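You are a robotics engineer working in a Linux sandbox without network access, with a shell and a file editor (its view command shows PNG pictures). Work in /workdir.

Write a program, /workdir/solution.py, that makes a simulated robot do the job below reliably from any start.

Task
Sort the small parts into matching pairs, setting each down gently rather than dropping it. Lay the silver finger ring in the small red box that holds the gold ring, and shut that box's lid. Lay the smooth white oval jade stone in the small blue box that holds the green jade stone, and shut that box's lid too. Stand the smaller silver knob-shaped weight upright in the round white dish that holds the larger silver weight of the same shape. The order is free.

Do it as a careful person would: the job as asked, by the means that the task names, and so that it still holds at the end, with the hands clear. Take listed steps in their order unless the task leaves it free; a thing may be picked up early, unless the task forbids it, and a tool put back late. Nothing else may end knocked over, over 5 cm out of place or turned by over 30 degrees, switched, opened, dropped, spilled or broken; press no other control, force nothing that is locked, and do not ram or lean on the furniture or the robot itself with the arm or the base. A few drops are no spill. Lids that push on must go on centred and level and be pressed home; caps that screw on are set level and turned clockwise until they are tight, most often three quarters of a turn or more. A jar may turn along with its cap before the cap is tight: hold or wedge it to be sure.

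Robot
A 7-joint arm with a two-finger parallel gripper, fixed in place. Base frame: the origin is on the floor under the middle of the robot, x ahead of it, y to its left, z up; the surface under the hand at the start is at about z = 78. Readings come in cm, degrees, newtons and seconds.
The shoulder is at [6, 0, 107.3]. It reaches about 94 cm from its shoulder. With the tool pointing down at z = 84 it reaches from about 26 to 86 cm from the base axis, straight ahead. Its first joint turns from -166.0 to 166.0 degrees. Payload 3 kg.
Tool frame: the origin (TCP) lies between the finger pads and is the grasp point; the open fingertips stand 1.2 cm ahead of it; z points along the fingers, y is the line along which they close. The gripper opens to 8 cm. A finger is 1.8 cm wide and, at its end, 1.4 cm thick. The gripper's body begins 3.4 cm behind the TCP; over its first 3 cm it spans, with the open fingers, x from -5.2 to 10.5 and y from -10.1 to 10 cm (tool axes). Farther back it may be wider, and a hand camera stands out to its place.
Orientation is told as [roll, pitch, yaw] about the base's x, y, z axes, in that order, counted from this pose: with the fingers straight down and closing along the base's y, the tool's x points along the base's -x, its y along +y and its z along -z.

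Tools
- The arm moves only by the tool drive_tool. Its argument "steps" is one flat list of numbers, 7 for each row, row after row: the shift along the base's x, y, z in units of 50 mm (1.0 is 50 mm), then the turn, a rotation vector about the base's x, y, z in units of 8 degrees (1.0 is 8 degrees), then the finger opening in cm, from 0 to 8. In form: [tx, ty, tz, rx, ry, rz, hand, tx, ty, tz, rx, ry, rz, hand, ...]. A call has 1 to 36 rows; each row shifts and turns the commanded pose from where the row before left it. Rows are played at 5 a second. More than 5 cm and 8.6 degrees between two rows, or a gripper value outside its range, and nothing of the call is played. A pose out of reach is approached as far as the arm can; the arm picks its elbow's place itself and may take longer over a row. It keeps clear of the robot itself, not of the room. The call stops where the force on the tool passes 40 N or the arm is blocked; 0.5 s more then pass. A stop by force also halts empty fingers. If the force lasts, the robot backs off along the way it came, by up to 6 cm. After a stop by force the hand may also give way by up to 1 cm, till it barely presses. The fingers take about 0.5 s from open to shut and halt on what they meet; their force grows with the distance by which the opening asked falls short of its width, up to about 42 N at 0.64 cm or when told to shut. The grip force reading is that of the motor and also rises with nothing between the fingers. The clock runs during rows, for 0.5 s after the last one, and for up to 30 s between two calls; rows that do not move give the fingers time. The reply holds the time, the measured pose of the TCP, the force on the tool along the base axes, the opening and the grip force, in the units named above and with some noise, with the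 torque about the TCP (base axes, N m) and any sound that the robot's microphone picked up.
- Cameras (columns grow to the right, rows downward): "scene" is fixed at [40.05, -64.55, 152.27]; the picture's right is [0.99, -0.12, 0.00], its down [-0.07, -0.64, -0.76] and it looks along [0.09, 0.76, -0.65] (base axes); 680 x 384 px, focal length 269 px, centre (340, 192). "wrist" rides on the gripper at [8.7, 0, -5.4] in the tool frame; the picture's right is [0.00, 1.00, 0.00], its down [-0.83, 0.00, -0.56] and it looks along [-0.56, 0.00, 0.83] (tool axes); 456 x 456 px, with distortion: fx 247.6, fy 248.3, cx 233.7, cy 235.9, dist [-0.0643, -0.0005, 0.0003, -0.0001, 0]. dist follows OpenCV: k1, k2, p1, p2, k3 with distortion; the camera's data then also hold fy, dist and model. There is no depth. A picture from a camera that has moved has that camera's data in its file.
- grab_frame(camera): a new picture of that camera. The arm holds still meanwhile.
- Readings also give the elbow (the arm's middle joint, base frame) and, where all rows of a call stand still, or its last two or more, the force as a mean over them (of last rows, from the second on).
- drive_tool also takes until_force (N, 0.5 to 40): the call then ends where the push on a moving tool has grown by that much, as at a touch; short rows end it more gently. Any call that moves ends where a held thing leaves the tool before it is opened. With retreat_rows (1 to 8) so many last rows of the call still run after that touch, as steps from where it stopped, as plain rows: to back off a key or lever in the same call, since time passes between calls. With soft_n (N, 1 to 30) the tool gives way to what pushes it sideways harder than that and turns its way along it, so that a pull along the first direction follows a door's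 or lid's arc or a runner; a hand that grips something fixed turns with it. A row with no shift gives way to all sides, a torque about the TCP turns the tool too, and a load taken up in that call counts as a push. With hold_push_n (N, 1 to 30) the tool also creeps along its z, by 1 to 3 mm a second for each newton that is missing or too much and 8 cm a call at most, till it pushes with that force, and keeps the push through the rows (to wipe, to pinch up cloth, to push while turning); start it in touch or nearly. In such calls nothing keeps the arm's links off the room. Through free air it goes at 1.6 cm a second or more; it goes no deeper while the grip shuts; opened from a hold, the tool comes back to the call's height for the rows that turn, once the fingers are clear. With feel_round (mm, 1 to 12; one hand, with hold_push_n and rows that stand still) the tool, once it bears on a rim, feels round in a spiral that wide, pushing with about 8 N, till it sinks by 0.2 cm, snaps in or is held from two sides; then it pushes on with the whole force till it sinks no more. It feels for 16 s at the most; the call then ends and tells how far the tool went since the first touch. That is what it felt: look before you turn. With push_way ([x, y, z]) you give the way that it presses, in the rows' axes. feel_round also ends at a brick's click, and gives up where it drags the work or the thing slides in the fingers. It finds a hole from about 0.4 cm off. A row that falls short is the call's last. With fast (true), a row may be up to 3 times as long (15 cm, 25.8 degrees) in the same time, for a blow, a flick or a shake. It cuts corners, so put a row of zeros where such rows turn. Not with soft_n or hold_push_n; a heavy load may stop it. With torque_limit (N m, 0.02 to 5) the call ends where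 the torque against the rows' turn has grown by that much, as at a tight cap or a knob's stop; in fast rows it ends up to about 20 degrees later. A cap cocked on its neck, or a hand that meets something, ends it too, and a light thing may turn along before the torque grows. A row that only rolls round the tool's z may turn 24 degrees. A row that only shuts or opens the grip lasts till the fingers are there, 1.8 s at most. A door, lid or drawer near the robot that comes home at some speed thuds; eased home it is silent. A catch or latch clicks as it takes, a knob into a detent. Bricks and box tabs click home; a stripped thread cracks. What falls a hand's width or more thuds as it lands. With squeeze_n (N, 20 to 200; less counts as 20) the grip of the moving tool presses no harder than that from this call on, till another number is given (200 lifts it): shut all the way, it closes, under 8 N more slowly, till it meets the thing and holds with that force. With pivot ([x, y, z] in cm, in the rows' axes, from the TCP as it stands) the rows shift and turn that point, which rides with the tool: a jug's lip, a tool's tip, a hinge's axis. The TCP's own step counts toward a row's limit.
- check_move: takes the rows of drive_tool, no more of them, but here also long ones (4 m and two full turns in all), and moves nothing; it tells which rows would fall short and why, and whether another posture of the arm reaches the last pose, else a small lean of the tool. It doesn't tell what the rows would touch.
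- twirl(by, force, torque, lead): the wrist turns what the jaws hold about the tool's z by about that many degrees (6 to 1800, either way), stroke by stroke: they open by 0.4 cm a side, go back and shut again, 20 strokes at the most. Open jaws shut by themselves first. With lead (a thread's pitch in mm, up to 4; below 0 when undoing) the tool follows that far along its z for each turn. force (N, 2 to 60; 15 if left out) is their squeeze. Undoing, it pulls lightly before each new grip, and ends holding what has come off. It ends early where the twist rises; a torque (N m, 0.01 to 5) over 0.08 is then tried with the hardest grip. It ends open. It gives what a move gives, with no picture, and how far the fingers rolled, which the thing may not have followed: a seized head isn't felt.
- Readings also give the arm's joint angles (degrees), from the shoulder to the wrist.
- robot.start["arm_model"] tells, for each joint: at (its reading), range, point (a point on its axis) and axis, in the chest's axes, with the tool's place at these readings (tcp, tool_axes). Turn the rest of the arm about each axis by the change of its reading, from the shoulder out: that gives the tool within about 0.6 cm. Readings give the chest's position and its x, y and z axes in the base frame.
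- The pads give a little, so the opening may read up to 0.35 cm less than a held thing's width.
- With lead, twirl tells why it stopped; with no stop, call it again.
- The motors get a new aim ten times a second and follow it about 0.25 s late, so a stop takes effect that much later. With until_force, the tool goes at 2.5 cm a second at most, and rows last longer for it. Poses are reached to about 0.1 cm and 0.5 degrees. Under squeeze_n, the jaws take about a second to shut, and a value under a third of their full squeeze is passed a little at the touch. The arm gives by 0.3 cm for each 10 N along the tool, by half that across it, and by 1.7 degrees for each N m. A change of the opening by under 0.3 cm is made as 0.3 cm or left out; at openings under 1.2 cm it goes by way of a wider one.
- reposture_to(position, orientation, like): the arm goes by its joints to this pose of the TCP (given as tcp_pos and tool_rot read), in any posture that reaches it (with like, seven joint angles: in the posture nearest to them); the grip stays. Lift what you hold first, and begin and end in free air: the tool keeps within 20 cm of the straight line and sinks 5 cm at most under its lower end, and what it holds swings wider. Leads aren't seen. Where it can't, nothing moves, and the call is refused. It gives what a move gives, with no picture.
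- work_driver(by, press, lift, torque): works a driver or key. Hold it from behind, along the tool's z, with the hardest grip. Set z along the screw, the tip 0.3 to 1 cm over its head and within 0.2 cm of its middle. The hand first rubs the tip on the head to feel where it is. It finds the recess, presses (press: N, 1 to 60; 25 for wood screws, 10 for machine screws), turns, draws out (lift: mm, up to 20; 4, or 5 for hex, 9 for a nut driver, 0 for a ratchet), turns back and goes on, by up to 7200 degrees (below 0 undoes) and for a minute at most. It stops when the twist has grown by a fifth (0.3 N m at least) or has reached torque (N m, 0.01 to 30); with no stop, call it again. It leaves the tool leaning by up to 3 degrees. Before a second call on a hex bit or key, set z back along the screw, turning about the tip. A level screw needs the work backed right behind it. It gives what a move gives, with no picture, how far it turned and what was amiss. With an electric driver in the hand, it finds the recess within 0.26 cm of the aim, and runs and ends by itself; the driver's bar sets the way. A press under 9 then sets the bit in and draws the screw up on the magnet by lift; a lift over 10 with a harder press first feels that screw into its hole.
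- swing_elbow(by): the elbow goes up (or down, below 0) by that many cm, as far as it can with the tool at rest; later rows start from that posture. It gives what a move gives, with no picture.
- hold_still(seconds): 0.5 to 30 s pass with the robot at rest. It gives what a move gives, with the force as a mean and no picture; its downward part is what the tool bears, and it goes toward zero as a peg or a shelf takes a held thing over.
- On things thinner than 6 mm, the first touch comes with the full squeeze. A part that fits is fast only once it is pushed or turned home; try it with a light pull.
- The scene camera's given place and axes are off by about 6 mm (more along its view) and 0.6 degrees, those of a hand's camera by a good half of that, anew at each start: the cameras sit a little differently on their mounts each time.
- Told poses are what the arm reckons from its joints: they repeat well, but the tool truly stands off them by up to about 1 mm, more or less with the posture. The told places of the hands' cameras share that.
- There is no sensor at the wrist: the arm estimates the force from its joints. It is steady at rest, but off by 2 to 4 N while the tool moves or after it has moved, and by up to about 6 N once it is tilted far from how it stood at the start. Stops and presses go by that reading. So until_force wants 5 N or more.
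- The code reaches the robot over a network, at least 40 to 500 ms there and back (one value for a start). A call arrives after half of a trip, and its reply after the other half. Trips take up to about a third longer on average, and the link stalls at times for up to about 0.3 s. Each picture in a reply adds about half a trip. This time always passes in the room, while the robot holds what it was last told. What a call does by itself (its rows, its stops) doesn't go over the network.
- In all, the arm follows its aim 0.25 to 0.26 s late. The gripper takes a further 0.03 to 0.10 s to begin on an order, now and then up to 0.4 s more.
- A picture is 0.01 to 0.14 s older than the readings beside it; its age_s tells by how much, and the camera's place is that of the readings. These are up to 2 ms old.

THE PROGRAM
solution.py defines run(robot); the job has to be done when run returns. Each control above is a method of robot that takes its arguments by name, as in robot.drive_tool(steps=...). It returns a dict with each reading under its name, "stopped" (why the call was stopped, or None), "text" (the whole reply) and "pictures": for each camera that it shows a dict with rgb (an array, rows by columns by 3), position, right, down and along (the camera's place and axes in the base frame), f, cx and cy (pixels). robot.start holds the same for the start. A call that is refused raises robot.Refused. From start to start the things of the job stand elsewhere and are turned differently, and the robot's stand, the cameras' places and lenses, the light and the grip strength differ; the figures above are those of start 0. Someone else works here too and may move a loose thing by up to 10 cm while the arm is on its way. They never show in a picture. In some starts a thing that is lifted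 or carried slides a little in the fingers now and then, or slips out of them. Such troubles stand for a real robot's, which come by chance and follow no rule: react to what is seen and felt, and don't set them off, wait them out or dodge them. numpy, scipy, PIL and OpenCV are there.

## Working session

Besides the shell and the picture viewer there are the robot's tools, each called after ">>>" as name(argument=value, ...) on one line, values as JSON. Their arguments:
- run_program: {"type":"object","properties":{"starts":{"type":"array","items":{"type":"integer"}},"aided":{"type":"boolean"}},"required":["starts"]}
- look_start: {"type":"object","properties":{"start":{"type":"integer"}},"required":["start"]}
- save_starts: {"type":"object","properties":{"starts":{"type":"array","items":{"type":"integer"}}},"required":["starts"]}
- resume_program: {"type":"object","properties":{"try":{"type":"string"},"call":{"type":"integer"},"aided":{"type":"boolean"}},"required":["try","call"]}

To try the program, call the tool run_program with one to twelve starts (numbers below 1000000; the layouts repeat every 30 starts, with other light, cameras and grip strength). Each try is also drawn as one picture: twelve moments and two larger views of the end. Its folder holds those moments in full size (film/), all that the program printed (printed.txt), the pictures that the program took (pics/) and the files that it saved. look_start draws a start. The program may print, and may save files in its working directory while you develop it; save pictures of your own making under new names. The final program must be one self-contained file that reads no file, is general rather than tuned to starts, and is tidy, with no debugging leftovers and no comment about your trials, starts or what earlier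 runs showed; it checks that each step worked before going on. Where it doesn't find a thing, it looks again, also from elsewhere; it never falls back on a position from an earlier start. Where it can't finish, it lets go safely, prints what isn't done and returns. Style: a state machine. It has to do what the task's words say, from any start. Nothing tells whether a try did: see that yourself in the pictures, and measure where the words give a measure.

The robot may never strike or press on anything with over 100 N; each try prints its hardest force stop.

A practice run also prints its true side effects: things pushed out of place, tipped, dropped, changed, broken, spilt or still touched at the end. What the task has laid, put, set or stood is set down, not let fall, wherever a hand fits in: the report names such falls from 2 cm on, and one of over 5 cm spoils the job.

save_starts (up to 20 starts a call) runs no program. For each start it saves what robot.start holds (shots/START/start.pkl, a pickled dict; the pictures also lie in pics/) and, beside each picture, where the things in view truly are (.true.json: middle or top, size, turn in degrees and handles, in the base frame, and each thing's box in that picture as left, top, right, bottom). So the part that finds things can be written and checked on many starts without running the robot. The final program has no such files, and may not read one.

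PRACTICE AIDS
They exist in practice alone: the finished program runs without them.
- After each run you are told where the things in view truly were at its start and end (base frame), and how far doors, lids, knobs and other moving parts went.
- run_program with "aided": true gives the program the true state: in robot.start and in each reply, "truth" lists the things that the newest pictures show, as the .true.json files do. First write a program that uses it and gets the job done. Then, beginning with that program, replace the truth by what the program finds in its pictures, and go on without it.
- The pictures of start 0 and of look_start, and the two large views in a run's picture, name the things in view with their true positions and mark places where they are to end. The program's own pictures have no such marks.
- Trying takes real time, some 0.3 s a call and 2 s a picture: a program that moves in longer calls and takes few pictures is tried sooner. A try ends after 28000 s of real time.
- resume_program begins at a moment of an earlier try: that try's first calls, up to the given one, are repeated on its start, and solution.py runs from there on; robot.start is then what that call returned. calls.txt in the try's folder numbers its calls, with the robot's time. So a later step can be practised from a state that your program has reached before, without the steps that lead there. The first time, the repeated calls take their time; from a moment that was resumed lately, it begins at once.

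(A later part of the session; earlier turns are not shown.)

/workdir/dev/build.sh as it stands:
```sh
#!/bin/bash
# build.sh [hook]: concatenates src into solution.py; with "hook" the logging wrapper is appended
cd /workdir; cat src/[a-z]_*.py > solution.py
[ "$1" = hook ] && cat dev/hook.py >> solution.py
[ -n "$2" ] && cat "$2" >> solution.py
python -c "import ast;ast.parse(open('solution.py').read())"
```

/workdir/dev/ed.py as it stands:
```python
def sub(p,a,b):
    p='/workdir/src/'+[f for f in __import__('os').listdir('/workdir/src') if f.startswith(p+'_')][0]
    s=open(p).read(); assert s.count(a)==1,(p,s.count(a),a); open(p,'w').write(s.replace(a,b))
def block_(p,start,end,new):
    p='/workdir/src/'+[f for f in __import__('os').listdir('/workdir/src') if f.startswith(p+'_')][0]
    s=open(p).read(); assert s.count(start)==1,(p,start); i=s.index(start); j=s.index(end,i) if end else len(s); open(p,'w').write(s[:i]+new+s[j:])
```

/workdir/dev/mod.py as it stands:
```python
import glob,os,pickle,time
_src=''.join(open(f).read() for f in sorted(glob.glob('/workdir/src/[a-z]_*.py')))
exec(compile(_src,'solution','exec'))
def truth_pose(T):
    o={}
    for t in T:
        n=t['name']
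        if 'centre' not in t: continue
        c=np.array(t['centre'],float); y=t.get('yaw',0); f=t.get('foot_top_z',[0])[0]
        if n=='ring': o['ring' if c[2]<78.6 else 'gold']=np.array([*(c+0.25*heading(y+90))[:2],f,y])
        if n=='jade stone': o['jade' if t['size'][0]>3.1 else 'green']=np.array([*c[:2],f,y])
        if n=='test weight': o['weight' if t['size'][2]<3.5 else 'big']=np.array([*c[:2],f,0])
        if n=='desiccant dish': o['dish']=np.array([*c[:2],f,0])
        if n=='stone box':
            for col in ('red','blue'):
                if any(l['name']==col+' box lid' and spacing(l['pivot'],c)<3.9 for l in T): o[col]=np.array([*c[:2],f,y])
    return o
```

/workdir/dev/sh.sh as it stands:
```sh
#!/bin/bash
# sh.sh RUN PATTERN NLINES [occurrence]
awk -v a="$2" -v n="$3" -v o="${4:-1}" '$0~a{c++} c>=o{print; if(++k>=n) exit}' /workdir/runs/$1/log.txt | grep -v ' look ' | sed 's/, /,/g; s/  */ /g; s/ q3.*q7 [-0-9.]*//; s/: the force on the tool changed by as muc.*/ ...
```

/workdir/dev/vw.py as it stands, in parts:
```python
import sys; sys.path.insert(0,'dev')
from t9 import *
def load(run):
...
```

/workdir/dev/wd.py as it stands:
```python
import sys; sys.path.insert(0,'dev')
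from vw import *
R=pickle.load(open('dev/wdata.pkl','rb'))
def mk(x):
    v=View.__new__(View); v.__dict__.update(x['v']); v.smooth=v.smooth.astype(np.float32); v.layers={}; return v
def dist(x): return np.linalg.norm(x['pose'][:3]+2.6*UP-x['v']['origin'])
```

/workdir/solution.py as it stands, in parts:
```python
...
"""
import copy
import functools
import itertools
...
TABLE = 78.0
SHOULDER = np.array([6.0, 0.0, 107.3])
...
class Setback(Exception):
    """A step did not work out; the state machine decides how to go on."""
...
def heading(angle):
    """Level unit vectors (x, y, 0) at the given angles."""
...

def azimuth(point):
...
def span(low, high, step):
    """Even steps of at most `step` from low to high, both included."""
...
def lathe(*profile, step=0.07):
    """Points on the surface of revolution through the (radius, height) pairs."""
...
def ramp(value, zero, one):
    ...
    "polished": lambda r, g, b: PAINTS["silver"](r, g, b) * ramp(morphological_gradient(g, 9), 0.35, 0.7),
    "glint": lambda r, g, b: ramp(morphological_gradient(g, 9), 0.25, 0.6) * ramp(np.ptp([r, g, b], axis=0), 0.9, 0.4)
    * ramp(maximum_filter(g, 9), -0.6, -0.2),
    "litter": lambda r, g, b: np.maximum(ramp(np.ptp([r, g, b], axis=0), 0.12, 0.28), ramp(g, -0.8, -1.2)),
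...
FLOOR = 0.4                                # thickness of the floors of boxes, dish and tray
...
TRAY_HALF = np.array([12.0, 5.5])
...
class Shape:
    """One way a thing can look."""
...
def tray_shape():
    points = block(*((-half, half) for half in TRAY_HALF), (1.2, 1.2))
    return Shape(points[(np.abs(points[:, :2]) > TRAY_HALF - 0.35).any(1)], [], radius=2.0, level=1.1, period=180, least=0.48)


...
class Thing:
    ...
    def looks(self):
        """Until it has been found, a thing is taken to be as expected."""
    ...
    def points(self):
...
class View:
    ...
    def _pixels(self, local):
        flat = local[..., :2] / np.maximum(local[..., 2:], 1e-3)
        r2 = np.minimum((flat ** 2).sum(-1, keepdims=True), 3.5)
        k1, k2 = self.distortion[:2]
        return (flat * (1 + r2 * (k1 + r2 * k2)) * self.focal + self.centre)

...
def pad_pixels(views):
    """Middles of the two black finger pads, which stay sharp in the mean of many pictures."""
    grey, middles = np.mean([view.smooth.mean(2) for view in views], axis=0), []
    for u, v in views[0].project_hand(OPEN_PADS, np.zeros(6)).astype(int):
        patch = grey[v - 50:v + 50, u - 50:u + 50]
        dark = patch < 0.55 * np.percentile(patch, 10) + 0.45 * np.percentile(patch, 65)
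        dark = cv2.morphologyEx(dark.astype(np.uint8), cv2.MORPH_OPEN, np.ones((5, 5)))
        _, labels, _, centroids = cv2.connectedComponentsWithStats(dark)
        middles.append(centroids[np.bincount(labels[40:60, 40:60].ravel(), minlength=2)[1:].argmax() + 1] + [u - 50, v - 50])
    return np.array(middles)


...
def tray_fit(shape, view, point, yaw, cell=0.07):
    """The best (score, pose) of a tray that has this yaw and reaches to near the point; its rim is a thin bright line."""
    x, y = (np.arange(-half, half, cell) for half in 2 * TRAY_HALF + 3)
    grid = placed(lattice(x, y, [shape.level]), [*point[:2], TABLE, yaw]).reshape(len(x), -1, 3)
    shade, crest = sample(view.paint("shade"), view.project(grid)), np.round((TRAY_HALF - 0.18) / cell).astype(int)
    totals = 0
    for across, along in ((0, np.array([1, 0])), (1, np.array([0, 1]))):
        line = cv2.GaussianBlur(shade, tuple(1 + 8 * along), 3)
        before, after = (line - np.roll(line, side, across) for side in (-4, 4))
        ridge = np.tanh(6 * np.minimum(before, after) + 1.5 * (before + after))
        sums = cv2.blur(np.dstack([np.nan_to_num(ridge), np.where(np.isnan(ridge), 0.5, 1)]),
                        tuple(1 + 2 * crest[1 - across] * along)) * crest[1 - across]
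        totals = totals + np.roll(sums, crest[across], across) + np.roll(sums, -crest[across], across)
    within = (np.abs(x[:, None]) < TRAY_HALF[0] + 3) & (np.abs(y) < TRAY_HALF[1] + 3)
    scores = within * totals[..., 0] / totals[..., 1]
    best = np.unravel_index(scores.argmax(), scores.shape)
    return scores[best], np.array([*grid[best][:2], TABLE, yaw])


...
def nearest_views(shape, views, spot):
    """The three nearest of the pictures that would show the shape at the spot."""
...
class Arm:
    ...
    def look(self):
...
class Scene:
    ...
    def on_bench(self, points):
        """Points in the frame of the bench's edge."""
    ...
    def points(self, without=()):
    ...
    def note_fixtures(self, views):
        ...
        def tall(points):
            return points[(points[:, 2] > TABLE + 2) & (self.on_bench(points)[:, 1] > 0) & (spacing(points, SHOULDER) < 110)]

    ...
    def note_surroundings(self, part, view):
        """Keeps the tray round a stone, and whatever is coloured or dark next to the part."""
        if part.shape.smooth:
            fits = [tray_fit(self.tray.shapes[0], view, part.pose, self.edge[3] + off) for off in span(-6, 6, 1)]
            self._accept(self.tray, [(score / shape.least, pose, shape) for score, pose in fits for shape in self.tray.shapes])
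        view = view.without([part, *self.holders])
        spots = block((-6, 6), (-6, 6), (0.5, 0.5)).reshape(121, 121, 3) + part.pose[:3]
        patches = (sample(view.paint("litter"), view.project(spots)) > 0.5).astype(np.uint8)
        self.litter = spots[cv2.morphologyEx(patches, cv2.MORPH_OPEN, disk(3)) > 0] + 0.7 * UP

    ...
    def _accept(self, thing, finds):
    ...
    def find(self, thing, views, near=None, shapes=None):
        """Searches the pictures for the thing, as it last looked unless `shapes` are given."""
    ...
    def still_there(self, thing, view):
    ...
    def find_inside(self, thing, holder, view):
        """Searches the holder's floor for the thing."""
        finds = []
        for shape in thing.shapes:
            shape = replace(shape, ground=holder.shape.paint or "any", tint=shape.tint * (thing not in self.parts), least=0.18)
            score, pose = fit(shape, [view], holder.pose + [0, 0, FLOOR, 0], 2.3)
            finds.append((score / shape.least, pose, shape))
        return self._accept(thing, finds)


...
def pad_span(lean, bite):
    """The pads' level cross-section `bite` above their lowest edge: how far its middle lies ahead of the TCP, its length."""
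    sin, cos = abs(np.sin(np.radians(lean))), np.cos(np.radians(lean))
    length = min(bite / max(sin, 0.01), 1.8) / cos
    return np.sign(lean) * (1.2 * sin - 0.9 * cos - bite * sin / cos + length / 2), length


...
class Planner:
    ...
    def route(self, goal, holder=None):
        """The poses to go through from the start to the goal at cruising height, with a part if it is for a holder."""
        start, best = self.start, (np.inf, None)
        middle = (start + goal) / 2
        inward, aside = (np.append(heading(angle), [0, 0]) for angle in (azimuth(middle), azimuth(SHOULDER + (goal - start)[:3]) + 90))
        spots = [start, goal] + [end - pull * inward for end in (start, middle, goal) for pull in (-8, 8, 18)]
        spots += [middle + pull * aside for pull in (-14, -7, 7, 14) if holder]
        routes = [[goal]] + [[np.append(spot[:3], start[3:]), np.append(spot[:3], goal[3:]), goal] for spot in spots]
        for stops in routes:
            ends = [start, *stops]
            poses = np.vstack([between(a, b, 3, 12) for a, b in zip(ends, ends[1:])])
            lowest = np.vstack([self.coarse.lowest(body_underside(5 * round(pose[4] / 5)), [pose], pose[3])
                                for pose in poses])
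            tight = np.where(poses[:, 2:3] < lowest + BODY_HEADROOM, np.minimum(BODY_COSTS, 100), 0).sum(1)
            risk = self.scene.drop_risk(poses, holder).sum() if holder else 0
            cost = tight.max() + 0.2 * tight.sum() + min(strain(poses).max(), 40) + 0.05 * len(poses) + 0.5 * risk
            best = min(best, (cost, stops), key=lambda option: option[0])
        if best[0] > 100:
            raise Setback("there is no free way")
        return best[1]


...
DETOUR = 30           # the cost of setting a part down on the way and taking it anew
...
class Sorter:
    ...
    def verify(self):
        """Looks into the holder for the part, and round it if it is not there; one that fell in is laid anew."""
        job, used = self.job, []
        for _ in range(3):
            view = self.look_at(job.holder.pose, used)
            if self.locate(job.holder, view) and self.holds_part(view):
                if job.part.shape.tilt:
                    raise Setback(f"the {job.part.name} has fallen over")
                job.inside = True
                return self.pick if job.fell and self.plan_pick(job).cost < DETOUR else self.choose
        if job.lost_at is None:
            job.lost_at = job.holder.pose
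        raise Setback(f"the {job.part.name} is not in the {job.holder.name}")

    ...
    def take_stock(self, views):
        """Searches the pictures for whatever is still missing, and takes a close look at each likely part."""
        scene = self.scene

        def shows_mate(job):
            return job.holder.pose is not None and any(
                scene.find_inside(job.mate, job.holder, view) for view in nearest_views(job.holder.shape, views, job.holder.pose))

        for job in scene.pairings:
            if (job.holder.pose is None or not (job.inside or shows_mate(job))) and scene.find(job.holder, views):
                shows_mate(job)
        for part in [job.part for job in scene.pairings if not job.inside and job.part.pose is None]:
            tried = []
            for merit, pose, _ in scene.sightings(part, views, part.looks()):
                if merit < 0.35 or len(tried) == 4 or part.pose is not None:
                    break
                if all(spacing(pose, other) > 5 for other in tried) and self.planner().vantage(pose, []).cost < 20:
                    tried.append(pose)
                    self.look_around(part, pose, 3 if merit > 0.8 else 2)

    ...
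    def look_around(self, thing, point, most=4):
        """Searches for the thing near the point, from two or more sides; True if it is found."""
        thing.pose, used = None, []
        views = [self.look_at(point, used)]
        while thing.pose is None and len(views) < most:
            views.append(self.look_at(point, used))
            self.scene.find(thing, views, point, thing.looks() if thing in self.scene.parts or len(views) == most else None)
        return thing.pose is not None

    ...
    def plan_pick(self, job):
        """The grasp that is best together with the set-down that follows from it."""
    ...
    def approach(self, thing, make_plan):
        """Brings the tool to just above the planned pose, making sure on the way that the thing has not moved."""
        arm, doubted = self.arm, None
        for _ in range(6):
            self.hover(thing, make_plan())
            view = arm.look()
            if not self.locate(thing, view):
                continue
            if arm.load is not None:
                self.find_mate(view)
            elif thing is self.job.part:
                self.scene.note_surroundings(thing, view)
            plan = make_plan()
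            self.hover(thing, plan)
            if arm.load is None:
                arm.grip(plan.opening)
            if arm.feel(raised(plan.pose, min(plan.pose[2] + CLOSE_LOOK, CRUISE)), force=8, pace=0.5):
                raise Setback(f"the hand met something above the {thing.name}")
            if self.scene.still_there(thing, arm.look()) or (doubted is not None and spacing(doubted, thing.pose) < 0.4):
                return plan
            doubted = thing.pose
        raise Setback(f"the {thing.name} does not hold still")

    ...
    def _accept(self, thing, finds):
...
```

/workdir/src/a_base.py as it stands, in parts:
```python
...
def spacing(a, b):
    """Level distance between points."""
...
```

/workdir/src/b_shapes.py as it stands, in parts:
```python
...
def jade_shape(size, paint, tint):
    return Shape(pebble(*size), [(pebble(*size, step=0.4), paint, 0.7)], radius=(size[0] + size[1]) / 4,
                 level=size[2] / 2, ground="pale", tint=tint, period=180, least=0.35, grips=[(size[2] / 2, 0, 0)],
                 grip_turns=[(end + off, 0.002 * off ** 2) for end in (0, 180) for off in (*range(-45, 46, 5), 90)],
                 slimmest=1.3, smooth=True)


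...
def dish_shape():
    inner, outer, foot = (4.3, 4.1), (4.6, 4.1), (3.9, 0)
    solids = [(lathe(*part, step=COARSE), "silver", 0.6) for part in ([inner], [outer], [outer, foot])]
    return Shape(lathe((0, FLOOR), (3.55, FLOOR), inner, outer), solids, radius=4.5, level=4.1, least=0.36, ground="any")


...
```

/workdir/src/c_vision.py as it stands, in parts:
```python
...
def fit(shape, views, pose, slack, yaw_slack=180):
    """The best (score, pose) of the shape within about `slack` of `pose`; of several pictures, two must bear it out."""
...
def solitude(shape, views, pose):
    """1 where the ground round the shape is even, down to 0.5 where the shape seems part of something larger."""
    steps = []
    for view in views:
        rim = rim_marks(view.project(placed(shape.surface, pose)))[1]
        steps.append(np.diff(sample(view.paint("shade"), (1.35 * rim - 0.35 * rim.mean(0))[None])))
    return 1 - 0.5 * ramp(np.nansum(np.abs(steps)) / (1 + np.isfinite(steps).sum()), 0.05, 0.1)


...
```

```bash
cd /workdir && sed -i 's/\.sum()), 0.05, 0.1)/.sum()), 0.045, 0.08)/' src/c_vision.py && sed -i 's/least=0.35, grips/least=0.37, grips/' src/b_shapes.py && grep -n "0.045\|least=0.37" src/*.py | cut -c1-150; sed -n 74,86p runs/031_start233/log.txt | cut -c1-260; echo; W=170 dev/sh.sh 031_start219 "#72 " 62
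```

```text
src/b_shapes.py:80:                 level=size[2] / 2, ground="pale", tint=tint, period=180, least=0.37, grips=[(size[2] / 2, 0, 0)],
src/c_vision.py:274:    return 1 - 0.5 * ramp(np.nansum(np.abs(steps)) / (1 + np.isfinite(steps).sum()), 0.045, 0.08)
   #61 t136 call 0  [70.79, 36.77, 93.03] [-0.3, 0.0, 180.0] F [1.1, -0.5, 1.1] w 7.99 0.0 q3 10.7 q7 -146.5  
   #62 look 23
  find small weight NO 0.18 tilt 0 [72.51, 36.65, 78.2, 0.0] next 0.06 err [-0.09, -0.05, 0.2, 0.0]
   #63 t140 call 7  [52.41, 36.58, 93.01] [-0.3, 0.1, 179.9] F [1.1, -1.0, -0.6] w 7.99 0.0 q3 13.6 q7 -137.9  
   #64 t142 call 7  [33.99, 36.52, 93.04] [-0.2, -0.1, 179.9] F [0.0, 0.7, -1.6] w 7.99 0.0 q3 21.8 q7 -128.5  
   #65 t144 call 7  [15.53, 36.29, 92.97] [-0.1, -0.1, 179.9] F [-0.1, 0.5, -1.2] w 7.99 0.0 q3 32.2 q7 -116.1  
   #66 t145 call 0  [15.6, 36.31, 92.97] [-0.1, -0.2, 179.9] F [-0.1, 0.4, -1.3] w 7.99 0.1 q3 32.0 q7 -116.3  
   #67 t147 call 7  [-2.87, 36.23, 93.0] [0.0, -0.1, 179.9] F [-0.1, -0.7, 0.5] w 7.99 0.0 q3 39.5 q7 -91.0  
   #68 t148 call 0  [-2.82, 36.25, 93.0] [-0.1, -0.2, 180.0] F [0.1, 0.3, 1.1] w 7.99 0.1 q3 24.5 q7 -85.2  
   #69 t151 call 7  [-12.6, 36.17, 93.0] [-0.1, -0.1, 179.9] F [1.2, -0.6, -1.2] w 7.99 0.1 q3 -47.5 q7 -50.1  ["out of reach, approached as far as the arm can: row 4 (row 4: the arm would meet the robot's body; short by 0.8 cm and 0.0 degrees)"]
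!! SETBACK survey the arm fell short of its goal
== survey  cpu 68
   #70 t153 call 3  [-12.58, 36.16, 95.02] [-0.1, -0.3, 179.9] F [0.7, -0.7, -1.5] w 7.99 0.0 q3 -42.4 q7 -50.1  

 #72 t174 call 3 [32.96,56.46,93.08] [-0.2,-0.3,165.1] F [0.3,0.1,-0.1] w 8.01 0.1 
 #74 t178 call 10 [36.51,56.12,93.03] [0.0,-0.2,97.7] F [-1.3,-0.4,-0.4] w 8.01 0.1 
 #75 t180 call 10 [39.91,55.86,93.07] [-0.1,0.0,29.8] F [-1.3,-0.2,-0.4] w 8.01 0.1 
 find silver ring OK 0.38 [37.61,60.79,78.2,70.31] next 0.07 err [-0.07,-0.23,0.2,9.31]
 find silver ring OK 0.59 [37.61,60.84,78.0,71.25] err [-0.07,-0.18,0.0,10.25]
== choose silver ring cpu 77
== pick white jade cpu 81
 plan 13.72 [30.82,76.11,79.75,115.0,5.0] 3.1
 #77 t190 call 7 [35.42,65.93,93.03] [-0.5,-2.5,72.5] F [0.2,-0.5,-0.8] w 8.01 0.0 
 #78 t192 call 7 [30.76,76.1,93.02] [-0.2,-5.0,115.4] F [0.5,-0.7,1.1] w 8.01 0.0 
 find white jade OK 0.99 [30.56,76.17,78.4,-41.25] err [0.16,-0.13,0.0,-9.25]
 find tray OK 0.74 [39.12,73.51,78.0,0.0] next 0.12 err [0.12,0.01,0.0,0.0]
 plan 9.46 [30.76,75.92,79.75,128.75,5.0] 2.5
 #80 t196 call 2 [30.72,75.93,92.99] [-0.3,-5.0,128.9] F [0.3,-0.2,0.6] w 8.01 0.0 
 #81 t199 call 2 [30.72,75.94,93.02] [-0.3,-5.0,128.8] F [0.0,0.0,0.5] w 2.49 0.1 
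 #82 t203 call 17 8 [30.79,75.97,84.72] [-0.3,-5.0,128.8] F [0.7,0.8,1.5] w 2.49 0.1 
 still white jade True 0.7 [0.01,0.07]
 #84 t205 call 4 [30.75,75.95,81.51] [-0.3,-5.0,128.8] F [-0.2,0.0,0.4] w 2.49 0.1 
 #85 t209 call 18 6 [30.78,75.92,79.72] [-0.2,-5.0,128.8] F [0.7,-0.4,2.0] w 2.49 0.2 stopped in row 16
 #86 t210 call 1 [30.71,75.85,79.79] [-0.3,-5.0,128.8] F [-0.5,-0.6,1.1] w 2.49 0.0 
 #87 t211 call 2 [30.72,75.92,79.83] [0.1,-5.1,128.7] F [0.9,-0.8,2.9] w 1.71 16.8 
 #88 t212 call 3 [30.71,75.86,81.81] [0.1,-5.1,128.7] F [0.1,-0.3,0.0] w 1.71 17.1 
 #89 t214 call 6 [30.77,75.9,88.9] [0.0,-5.2,128.7] F [0.9,-1.0,1.1] w 0.0 0.1 stopped in row 4: the held thing left the tool; the commande 
!! SETBACK pick stopped in row 4: the held thing left the tool; the commanded pose is now the measured one
== recover white jade cpu 85
 #90 t215 call 3 [30.72,75.91,90.91] [-0.1,-5.2,128.7] F [0.5,-0.9,-0.7] w 0.0 0.0 
 #91 t216 call 2 [30.72,75.89,92.99] [0.0,-5.2,128.7] F [-0.1,-1.0,-1.8] w 0.0 0.0 
 #92 t218 call 1 [30.72,75.9,92.99] [-0.1,-5.2,128.7] F [0.0,-1.1,-1.5] w 0.0 0.1 
 #93 t219 call 2 [30.71,75.9,92.99] [-0.1,-5.2,128.7] F [-0.1,-1.2,-1.6] w 8.01 0.0 
 #94 t222 call 8 [25.1,75.87,93.03] [-0.1,0.1,-179.8] F [0.3,-0.1,1.2] w 8.01 0.1 
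 #96 t224 call 7 [33.24,73.52,92.94] [0.0,-0.2,134.7] F [0.5,-1.2,0.0] w 8.01 0.0 
 find white jade OK 0.7 [30.24,76.29,78.2,-40.31] next 0.2 err [0.04,-0.01,-0.2,0.69]
 find tray OK 0.61 [39.08,73.49,78.0,0.0] next 0.2 err [0.08,-0.01,0.0,0.0]
 find white jade OK 1.05 [30.3,76.26,78.4,-40.31] err [0.1,-0.04,0.0,0.69]
== choose white jade cpu 87
== pick silver ring cpu 90
 plan 10.01 [37.53,60.86,79.35,-10.75,5.0] 4.0
 #98 t233 call 11 [35.41,67.06,92.95] [0.0,-2.4,61.8] F [-0.1,0.3,0.4] w 8.01 0.1 
 #99 t236 call 11 [37.65,60.87,93.03] [0.0,-4.9,-10.8] F [1.4,0.1,1.5] w 8.01 0.0 
 find silver ring OK 0.66 [37.8,61.07,78.0,60.0] err [0.12,0.05,0.0,-1.0]
 plan 10.27 [37.72,61.09,79.35,-14.0,5.0] 4.0
 #101 t238 call 1 [37.66,61.1,93.05] [-0.1,-5.0,-13.7] F [0.0,-0.5,-0.1] w 8.01 0.0 
 #102 t240 call 2 [37.68,61.09,93.05] [-0.1,-5.0,-13.7] F [-0.1,-0.5,-0.2] w 3.99 0.1 
 #103 t245 call 18 8 [37.73,61.13,84.34] [-0.1,-5.0,-14.3] F [0.4,-0.9,1.7] w 3.99 0.1 
 still silver ring True 0.41 [-0.05,-0.02]
 #105 t247 call 4 [37.74,61.13,81.11] [-0.1,-5.0,-14.2] F [0.9,0.4,1.3] w 3.99 0.0 
 #106 t251 call 18 6 [37.71,61.14,79.33] [-0.1,-5.0,-14.2] F [0.2,-0.7,3.1] w 3.99 0.0 stopped in row 17
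 #107 t252 call 1 [37.81,61.04,79.33] [0.0,-5.0,-13.7] F [-0.1,0.6,2.0] w 3.99 0.1 
 #108 t254 call 2 [37.77,61.08,79.39] [0.0,-5.0,-13.7] F [0.3,0.5,0.3] w 2.1 18.5 
 #109 t255 call 3 [37.74,61.04,81.44] [-0.1,-5.0,-13.7] F [0.1,-0.5,0.5] w 2.1 19.0 
 #110 t257 call 6 [37.69,61.03,92.96] [-0.1,-5.0,-13.7] F [-1.2,-0.6,-0.8] w 2.1 18.6 
== place silver ring cpu 92
 plan 7.66 [20.31,57.53,80.66,270.0,5.0] 0.0
 #111 t260 call 11 [33.41,60.17,93.02] [0.3,-5.2,57.0] F [-0.3,-0.3,0.9] w 2.1 18.4 
```

```bash
cd /workdir && grep -n -B6 -A4 -i "40 N\|passed\|force stop\|stops so far" runs/029_start108/log.txt | head -24 | cut -c1-250; grep -l "force on the tool pass\|40 N" runs/*/log.txt | head; sed -n 1,3p runs/029_start108/calls.txt | cut -c1-200
```

```text
86-   #67 t156 call 1  [10.03, 46.17, 92.95] [-0.2, -9.9, 76.1] F [0.1, -1.0, -0.5] w 7.99 0.1 q3 13.0 q7 11.2  
87-   #68 t159 call 2  [10.03, 46.17, 92.95] [-0.2, -9.9, 76.1] F [0.0, -1.0, -0.4] w 3.98 0.1 q3 13.0 q7 11.2  
88-   #69 t163 call 18 8 [10.05, 46.17, 84.55] [-0.2, -9.9, 76.1] F [-0.4, -0.7, -0.3] w 3.98 0.0 q3 5.8 q7 20.1  
89-   #70 look 24
90-  still silver ring True 0.39 [0.0, -0.02]
91-   #71 t165 call 4  [9.97, 46.17, 81.27] [-0.2, -9.9, 76.2] F [0.2, -0.7, 1.0] w 3.98 0.1 q3 1.6 q7 24.2  
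92:   #72 t169 call 18 6 [10.02, 46.19, 79.3] [-0.2, -9.9, 75.6] F [-0.8, -1.1, 0.5] w 3.98 0.1 q3 -1.3 q7 26.2 stopped in row 15: the force on the tool passed its limit at ['stops so far: 1, the hardest at 40 N']
93:   #73 t170 call 1  [10.0, 46.18, 79.41] [-0.2, -9.9, 76.2] F [-0.5, -0.7, -0.4] w 3.98 0.1 q3 -1.0 q7 25.7  ['stops so far: 1, the hardest at 40 N']
94:   #74 t172 call 2  [10.01, 46.18, 79.41] [-0.2, -9.9, 76.1] F [-0.4, -0.7, -0.4] w 2.14 17.8 q3 -1.0 q7 25.7  ['stops so far: 1, the hardest at 40 N']
95:   #75 t173 call 3  [10.01, 46.16, 81.39] [-0.2, -9.9, 76.1] F [0.2, -1.2, -0.9] w 2.14 17.8 q3 1.9 q7 24.2  ['stops so far: 1, the hardest at 40 N']
96:   #76 t175 call 6  [9.97, 46.16, 92.96] [-0.2, -9.9, 76.1] F [-0.6, -0.9, 0.1] w 2.14 17.3 q3 11.3 q7 11.4  ['stops so far: 1, the hardest at 40 N']
97-== place silver ring cpu 63
98-  plan 8.45 [18.3, 59.91, 80.73, 64.69, 10.0] 0.0
99:   #77 t178 call 9  [18.3, 59.94, 92.94] [-0.1, -10.4, 64.8] F [0.3, 0.6, 0.4] w 2.14 18.1 q3 7.6 q7 20.7  ['stops so far: 1, the hardest at 40 N']
100-   #78 look 25
101-  inhand [-0.02, 0.08, -0.09] tilt 1
102-  find red box OK 0.65 tilt 105 [18.82, 61.61, 78.0, -24.38] next - err [0.02, -0.19, 0.0, -0.38]
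103-  find gold ring OK 0.52 tilt 0 [17.75, 62.14, 78.4, -24.38] next - err [0.05, -0.19, 0.0, -0.38]
104-  plan 7.25 [18.19, 60.27, 80.79, 65.62, 10.0] 0.0
105:   #79 t180 call 1  [18.14, 60.29, 92.96] [0.2, -9.9, 65.6] F [0.4, -0.1, 0.8] w 2.14 18.0 q3 8.1 q7 19.4  ['stops so far: 1, the hardest at 40 N']
106:   #80 t184 call 15 8 [18.11, 60.33, 85.76] [0.2, -9.9, 65.6] F [-0.9, 0.2, -0.8] w 2.14 18.0 q3 6.5 q7 22.0  ['stops so far: 1, the hardest at 40 N']
107-   #81 look 26
108-  inhand [-0.02, 0.15, -0.09] tilt 0
109-  still red box True 0.26 [0.0, 0.04]
runs/029_start108/log.txt
1 1.1 s drive_tool
2 4.3 s reposture_to
3 6.0 s reposture_to
```

```bash
cd /workdir && for n in "red box" "blue box" "white dish" "white jade" "silver ring" "small weight"; do echo "$n: $(cat runs/02[89]*/log.txt runs/03*/log.txt | grep "still $n" | awk '{print $5, $4}' | sort -n | head -7 | tr '\n' ' ')"; done
```

```text
red box: 0.24 True 0.25 True 0.25 True 0.26 True 0.26 True 0.26 True 0.26 True 
blue box: 0.24 True 0.24 True 0.25 True 0.25 True 0.25 True 0.25 True 0.25 True 
white dish: 0.42 True 0.42 True 0.43 True 0.44 True 0.45 True 0.45 True 0.45 True 
white jade: 0.34 True 0.4 True 0.5 True 0.59 True 0.59 True 0.6 True 0.61 True 
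silver ring: 0.01 False 0.02 False 0.32 True 0.33 True 0.34 True 0.34 True 0.34 True 
small weight: 0.01 False 0.01 False 0.15 True 0.17 True 0.23 True 0.25 True 0.26 True 
```

```bash
cd /workdir && cat > dev/t52.py <<'E'
from wd import *
for name,f in (('close',lambda x:dist(x)<16),('hover',lambda x:dist(x)>=16)):
    S=[x for x in R if x['kind']=='pos' and x['state']=='pick' and f(x) and dist(x)<24]
    r=[(*fit(SH['weight'],[mk(x)],x['pose']+[0.1,0.1,0,0],1.0,0),x) for x in S]
    r=sorted([(round(float(s),2),round(float(spacing(q,x['pose'])),2),x['run'][9:]+'/'+str(x['i'])) for s,q,x in r])
    print(name,len(r),r[:9],'err',np.percentile([e for _,e,_ in r],[50,90,97]))
E
python dev/t52.py
```

```text
close 46 [(0.12, 0.05, '96/36'), (0.14, 0.07, '61/29'), (0.14, 0.09, '65/41'), (0.19, 0.09, '90/31'), (0.2, 0.04, '60/27'), (0.21, 0.22, '98/31'), (0.22, 0.05, '233/65'), (0.22, 0.05, '61/25'), (0.24, 0.06, '61/22')] err [0.07  0.165 0.213]
hover 68 [(0.13, 0.18, '67/40'), (0.17, 0.06, '233/64'), (0.17, 0.1, '61/28'), (0.18, 0.08, '235/132'), (0.18, 0.08, '61/24'), (0.2, 0.1, '67/42'), (0.21, 0.08, '65/40'), (0.21, 0.11, '66/49'), (0.21, 0.11, '90/30')] err [0.08   0.13   0.1499]
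```

```bash
cd /workdir && cat > /tmp/e.py <<'E'
exec(open('dev/ed.py').read())
sub('a','import copy\n','import contextlib\nimport copy\n')
sub('b','''    "glint": lambda r, g, b: ramp(morphological_gradient(g, 9), 0.25, 0.6) * ramp(np.ptp([r, g, b], axis=0), 0.9, 0.4)
    * ramp(maximum_filter(g, 9), -0.6, -0.2),''','''    "glint": lambda r, g, b: (ramp(morphological_gradient(g, 9), 0.25, 0.6) * ramp(maximum_filter(g, 9), -0.6, -0.2)
                              * ramp(np.ptp([r, g, b], axis=0), 0.9, 0.4)),''')
sub('b','''    return Shape(points[(np.abs(points[:, :2]) > TRAY_HALF - 0.35).any(1)], [], radius=2.0, level=1.1, period=180, least=0.48)''',
'''    rim = points[(np.abs(points[:, :2]) > TRAY_HALF - 0.35).any(1)]
    return Shape(rim, [], radius=2.0, level=1.1, period=180, least=0.48)''')
sub('b','''    return Shape(lathe((0, FLOOR), (3.55, FLOOR), inner, outer), solids, radius=4.5, level=4.1, least=0.36, ground="any")''',
'''    surface = lathe((0, FLOOR), (3.55, FLOOR), inner, outer)
    return Shape(surface, solids, radius=4.5, level=4.1, ground="any", least=0.36)''')
sub('c','''        return (flat * (1 + r2 * (k1 + r2 * k2)) * self.focal + self.centre)''','''        return flat * (1 + r2 * (k1 + r2 * k2)) * self.focal + self.centre''')
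sub('c','''        middles.append(centroids[np.bincount(labels[40:60, 40:60].ravel(), minlength=2)[1:].argmax() + 1] + [u - 50, v - 50])''',
'''        pad = np.bincount(labels[40:60, 40:60].ravel(), minlength=2)[1:].argmax() + 1
        middles.append(centroids[pad] + [u - 50, v - 50])''')
sub('c','''    """The best (score, pose) of a tray that has this yaw and reaches to near the point; its rim is a thin bright line."""''',
'''    """The best (score, pose) of a tray that has this yaw and reaches to near the point; its rim is a bright line."""''')
sub('e','''            return points[(points[:, 2] > TABLE + 2) & (self.on_bench(points)[:, 1] > 0) & (spacing(points, SHOULDER) < 110)]''',
'''            near = (self.on_bench(points)[:, 1] > 0) & (spacing(points, SHOULDER) < 110)
            return points[near & (points[:, 2] > TABLE + 2)]''')
sub('e','''            fits = [tray_fit(self.tray.shapes[0], view, part.pose, self.edge[3] + off) for off in span(-6, 6, 1)]
            self._accept(self.tray, [(score / shape.least, pose, shape) for score, pose in fits for shape in self.tray.shapes])''',
'''            shape = self.tray.shapes[0]
            fits = [tray_fit(shape, view, part.pose, self.edge[3] + off) for off in span(-6, 6, 1)]
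            self._accept(self.tray, [(score / shape.least, pose, shape) for score, pose in fits])''')
sub('e','''            shape = replace(shape, ground=holder.shape.paint or "any", tint=shape.tint * (thing not in self.parts), least=0.18)
''','''            tint = 0 if thing in self.parts else shape.tint
            shape = replace(shape, ground=holder.shape.paint or "any", tint=tint, least=0.17)
''')
sub('f','''    """The pads' level cross-section `bite` above their lowest edge: how far its middle lies ahead of the TCP, its length."""''',
'''    """The pads' level section `bite` above their lowest edge: how far its middle lies ahead of the TCP, its length."""''')
sub('f','''        inward, aside = (np.append(heading(angle), [0, 0]) for angle in (azimuth(middle), azimuth(SHOULDER + (goal - start)[:3]) + 90))
        spots = [start, goal] + [end - pull * inward for end in (start, middle, goal) for pull in (-8, 8, 18)]
        spots += [middle + pull * aside for pull in (-14, -7, 7, 14) if holder]
        routes = [[goal]] + [[np.append(spot[:3], start[3:]), np.append(spot[:3], goal[3:]), goal] for spot in spots]''',
'''        outward, aside = heading(azimuth(middle)), heading(azimuth(SHOULDER + (goal - start)[:3]) + 90)
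        spots = [start[:3], goal[:3]]
        spots += [end[:3] + shift * outward for end in (start, middle, goal) for shift in (8, -8, -18)]
        spots += [middle[:3] + shift * aside for shift in (-14, -7, 7, 14) if holder]
        routes = [[goal]] + [[np.append(spot, start[3:]), np.append(spot, goal[3:]), goal] for spot in spots]''')
sub('g','''                if job.part.shape.tilt:
                    raise Setback(f"the {job.part.name} has fallen over")
                job.inside = True
                return self.pick if job.fell and self.plan_pick(job).cost < DETOUR else self.choose''',
'''                job.inside = not job.part.shape.tilt
                anew = job.inside and job.fell and self.plan_pick(job).cost < DETOUR
                return self.pick if anew else self.choose''')
sub('g','''            return job.holder.pose is not None and any(
                scene.find_inside(job.mate, job.holder, view) for view in nearest_views(job.holder.shape, views, job.holder.pose))
''','''            showing = [] if job.holder.pose is None else nearest_views(job.holder.shape, views, job.holder.pose)
            return any(scene.find_inside(job.mate, job.holder, view) for view in showing)
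''')
sub('g','''                    self.look_around(part, pose, 3 if merit > 0.8 else 2)''','''                    with contextlib.suppress(Setback):
                        self.look_around(part, pose, 3 if merit > 0.8 else 2)''')
sub('g','''            self.scene.find(thing, views, point, thing.looks() if thing in self.scene.parts or len(views) == most else None)''',
'''            any_way = thing in self.scene.parts or len(views) == most
            self.scene.find(thing, views, point, thing.looks() if any_way else None)''')
sub('g','''            if self.scene.still_there(thing, arm.look()) or (doubted is not None and spacing(doubted, thing.pose) < 0.4):
                return plan''','''            found_again = doubted is not None and spacing(doubted, thing.pose) < 0.4
            if found_again or self.scene.still_there(thing, arm.look()):
                return plan''')
E
python /tmp/e.py; awk 'length > 120 {print FILENAME": "FNR": "length}' src/*.py; dev/build.sh; python -m pyflakes solution.py 2>&1 | head; python -m pycodestyle --max-line-length=120 solution.py 2>&1 | head
```

```text
python3.13: No module named pyflakes
python3.13: No module named pycodestyle
```

```bash
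cd /workdir && cat > dev/t53.py <<'E'
import sys; sys.path.insert(0,'dev')
from mod import *
for run in sorted(r for r in os.listdir('runs') if r[:3]>='025' and os.path.exists(f'runs/{r}/log.pkl')):
    if run[:3] in('026','027','030'): continue
    E=pickle.load(open(f'runs/{run}/log.pkl','rb'))['views']; last={}; held=set(); out=[]
    for i,e in enumerate(E):
        for k,p in e['truth'].items():
            if k in last and spacing(p,last[k][0])>1.8 and k not in held and k not in('gold','green','big'):
                if e['load'] is not None and spacing(p,e['pose'])<3: held.add(k)
                else: out.append(f"{k} {spacing(p,last[k][0]):.0f}cm@{i}:{e['state']} tcp-old {spacing(e['pose'],last[k][0]):.0f}")
            last[k]=(p,i)
    if out: print(run[9:],'; '.join(out)[:230])
E
python dev/t53.py
```

```text
101 weight 8cm@22:pick tcp-old 0
108 weight 4cm@41:recover tcp-old 6
219 ring 6cm@24:recover tcp-old 6
233 ring 9cm@44:pick tcp-old 0
239 ring 9cm@32:pick tcp-old 0
```

```bash
cd /workdir && dev/build.sh hook && echo built
```

```text
built
```

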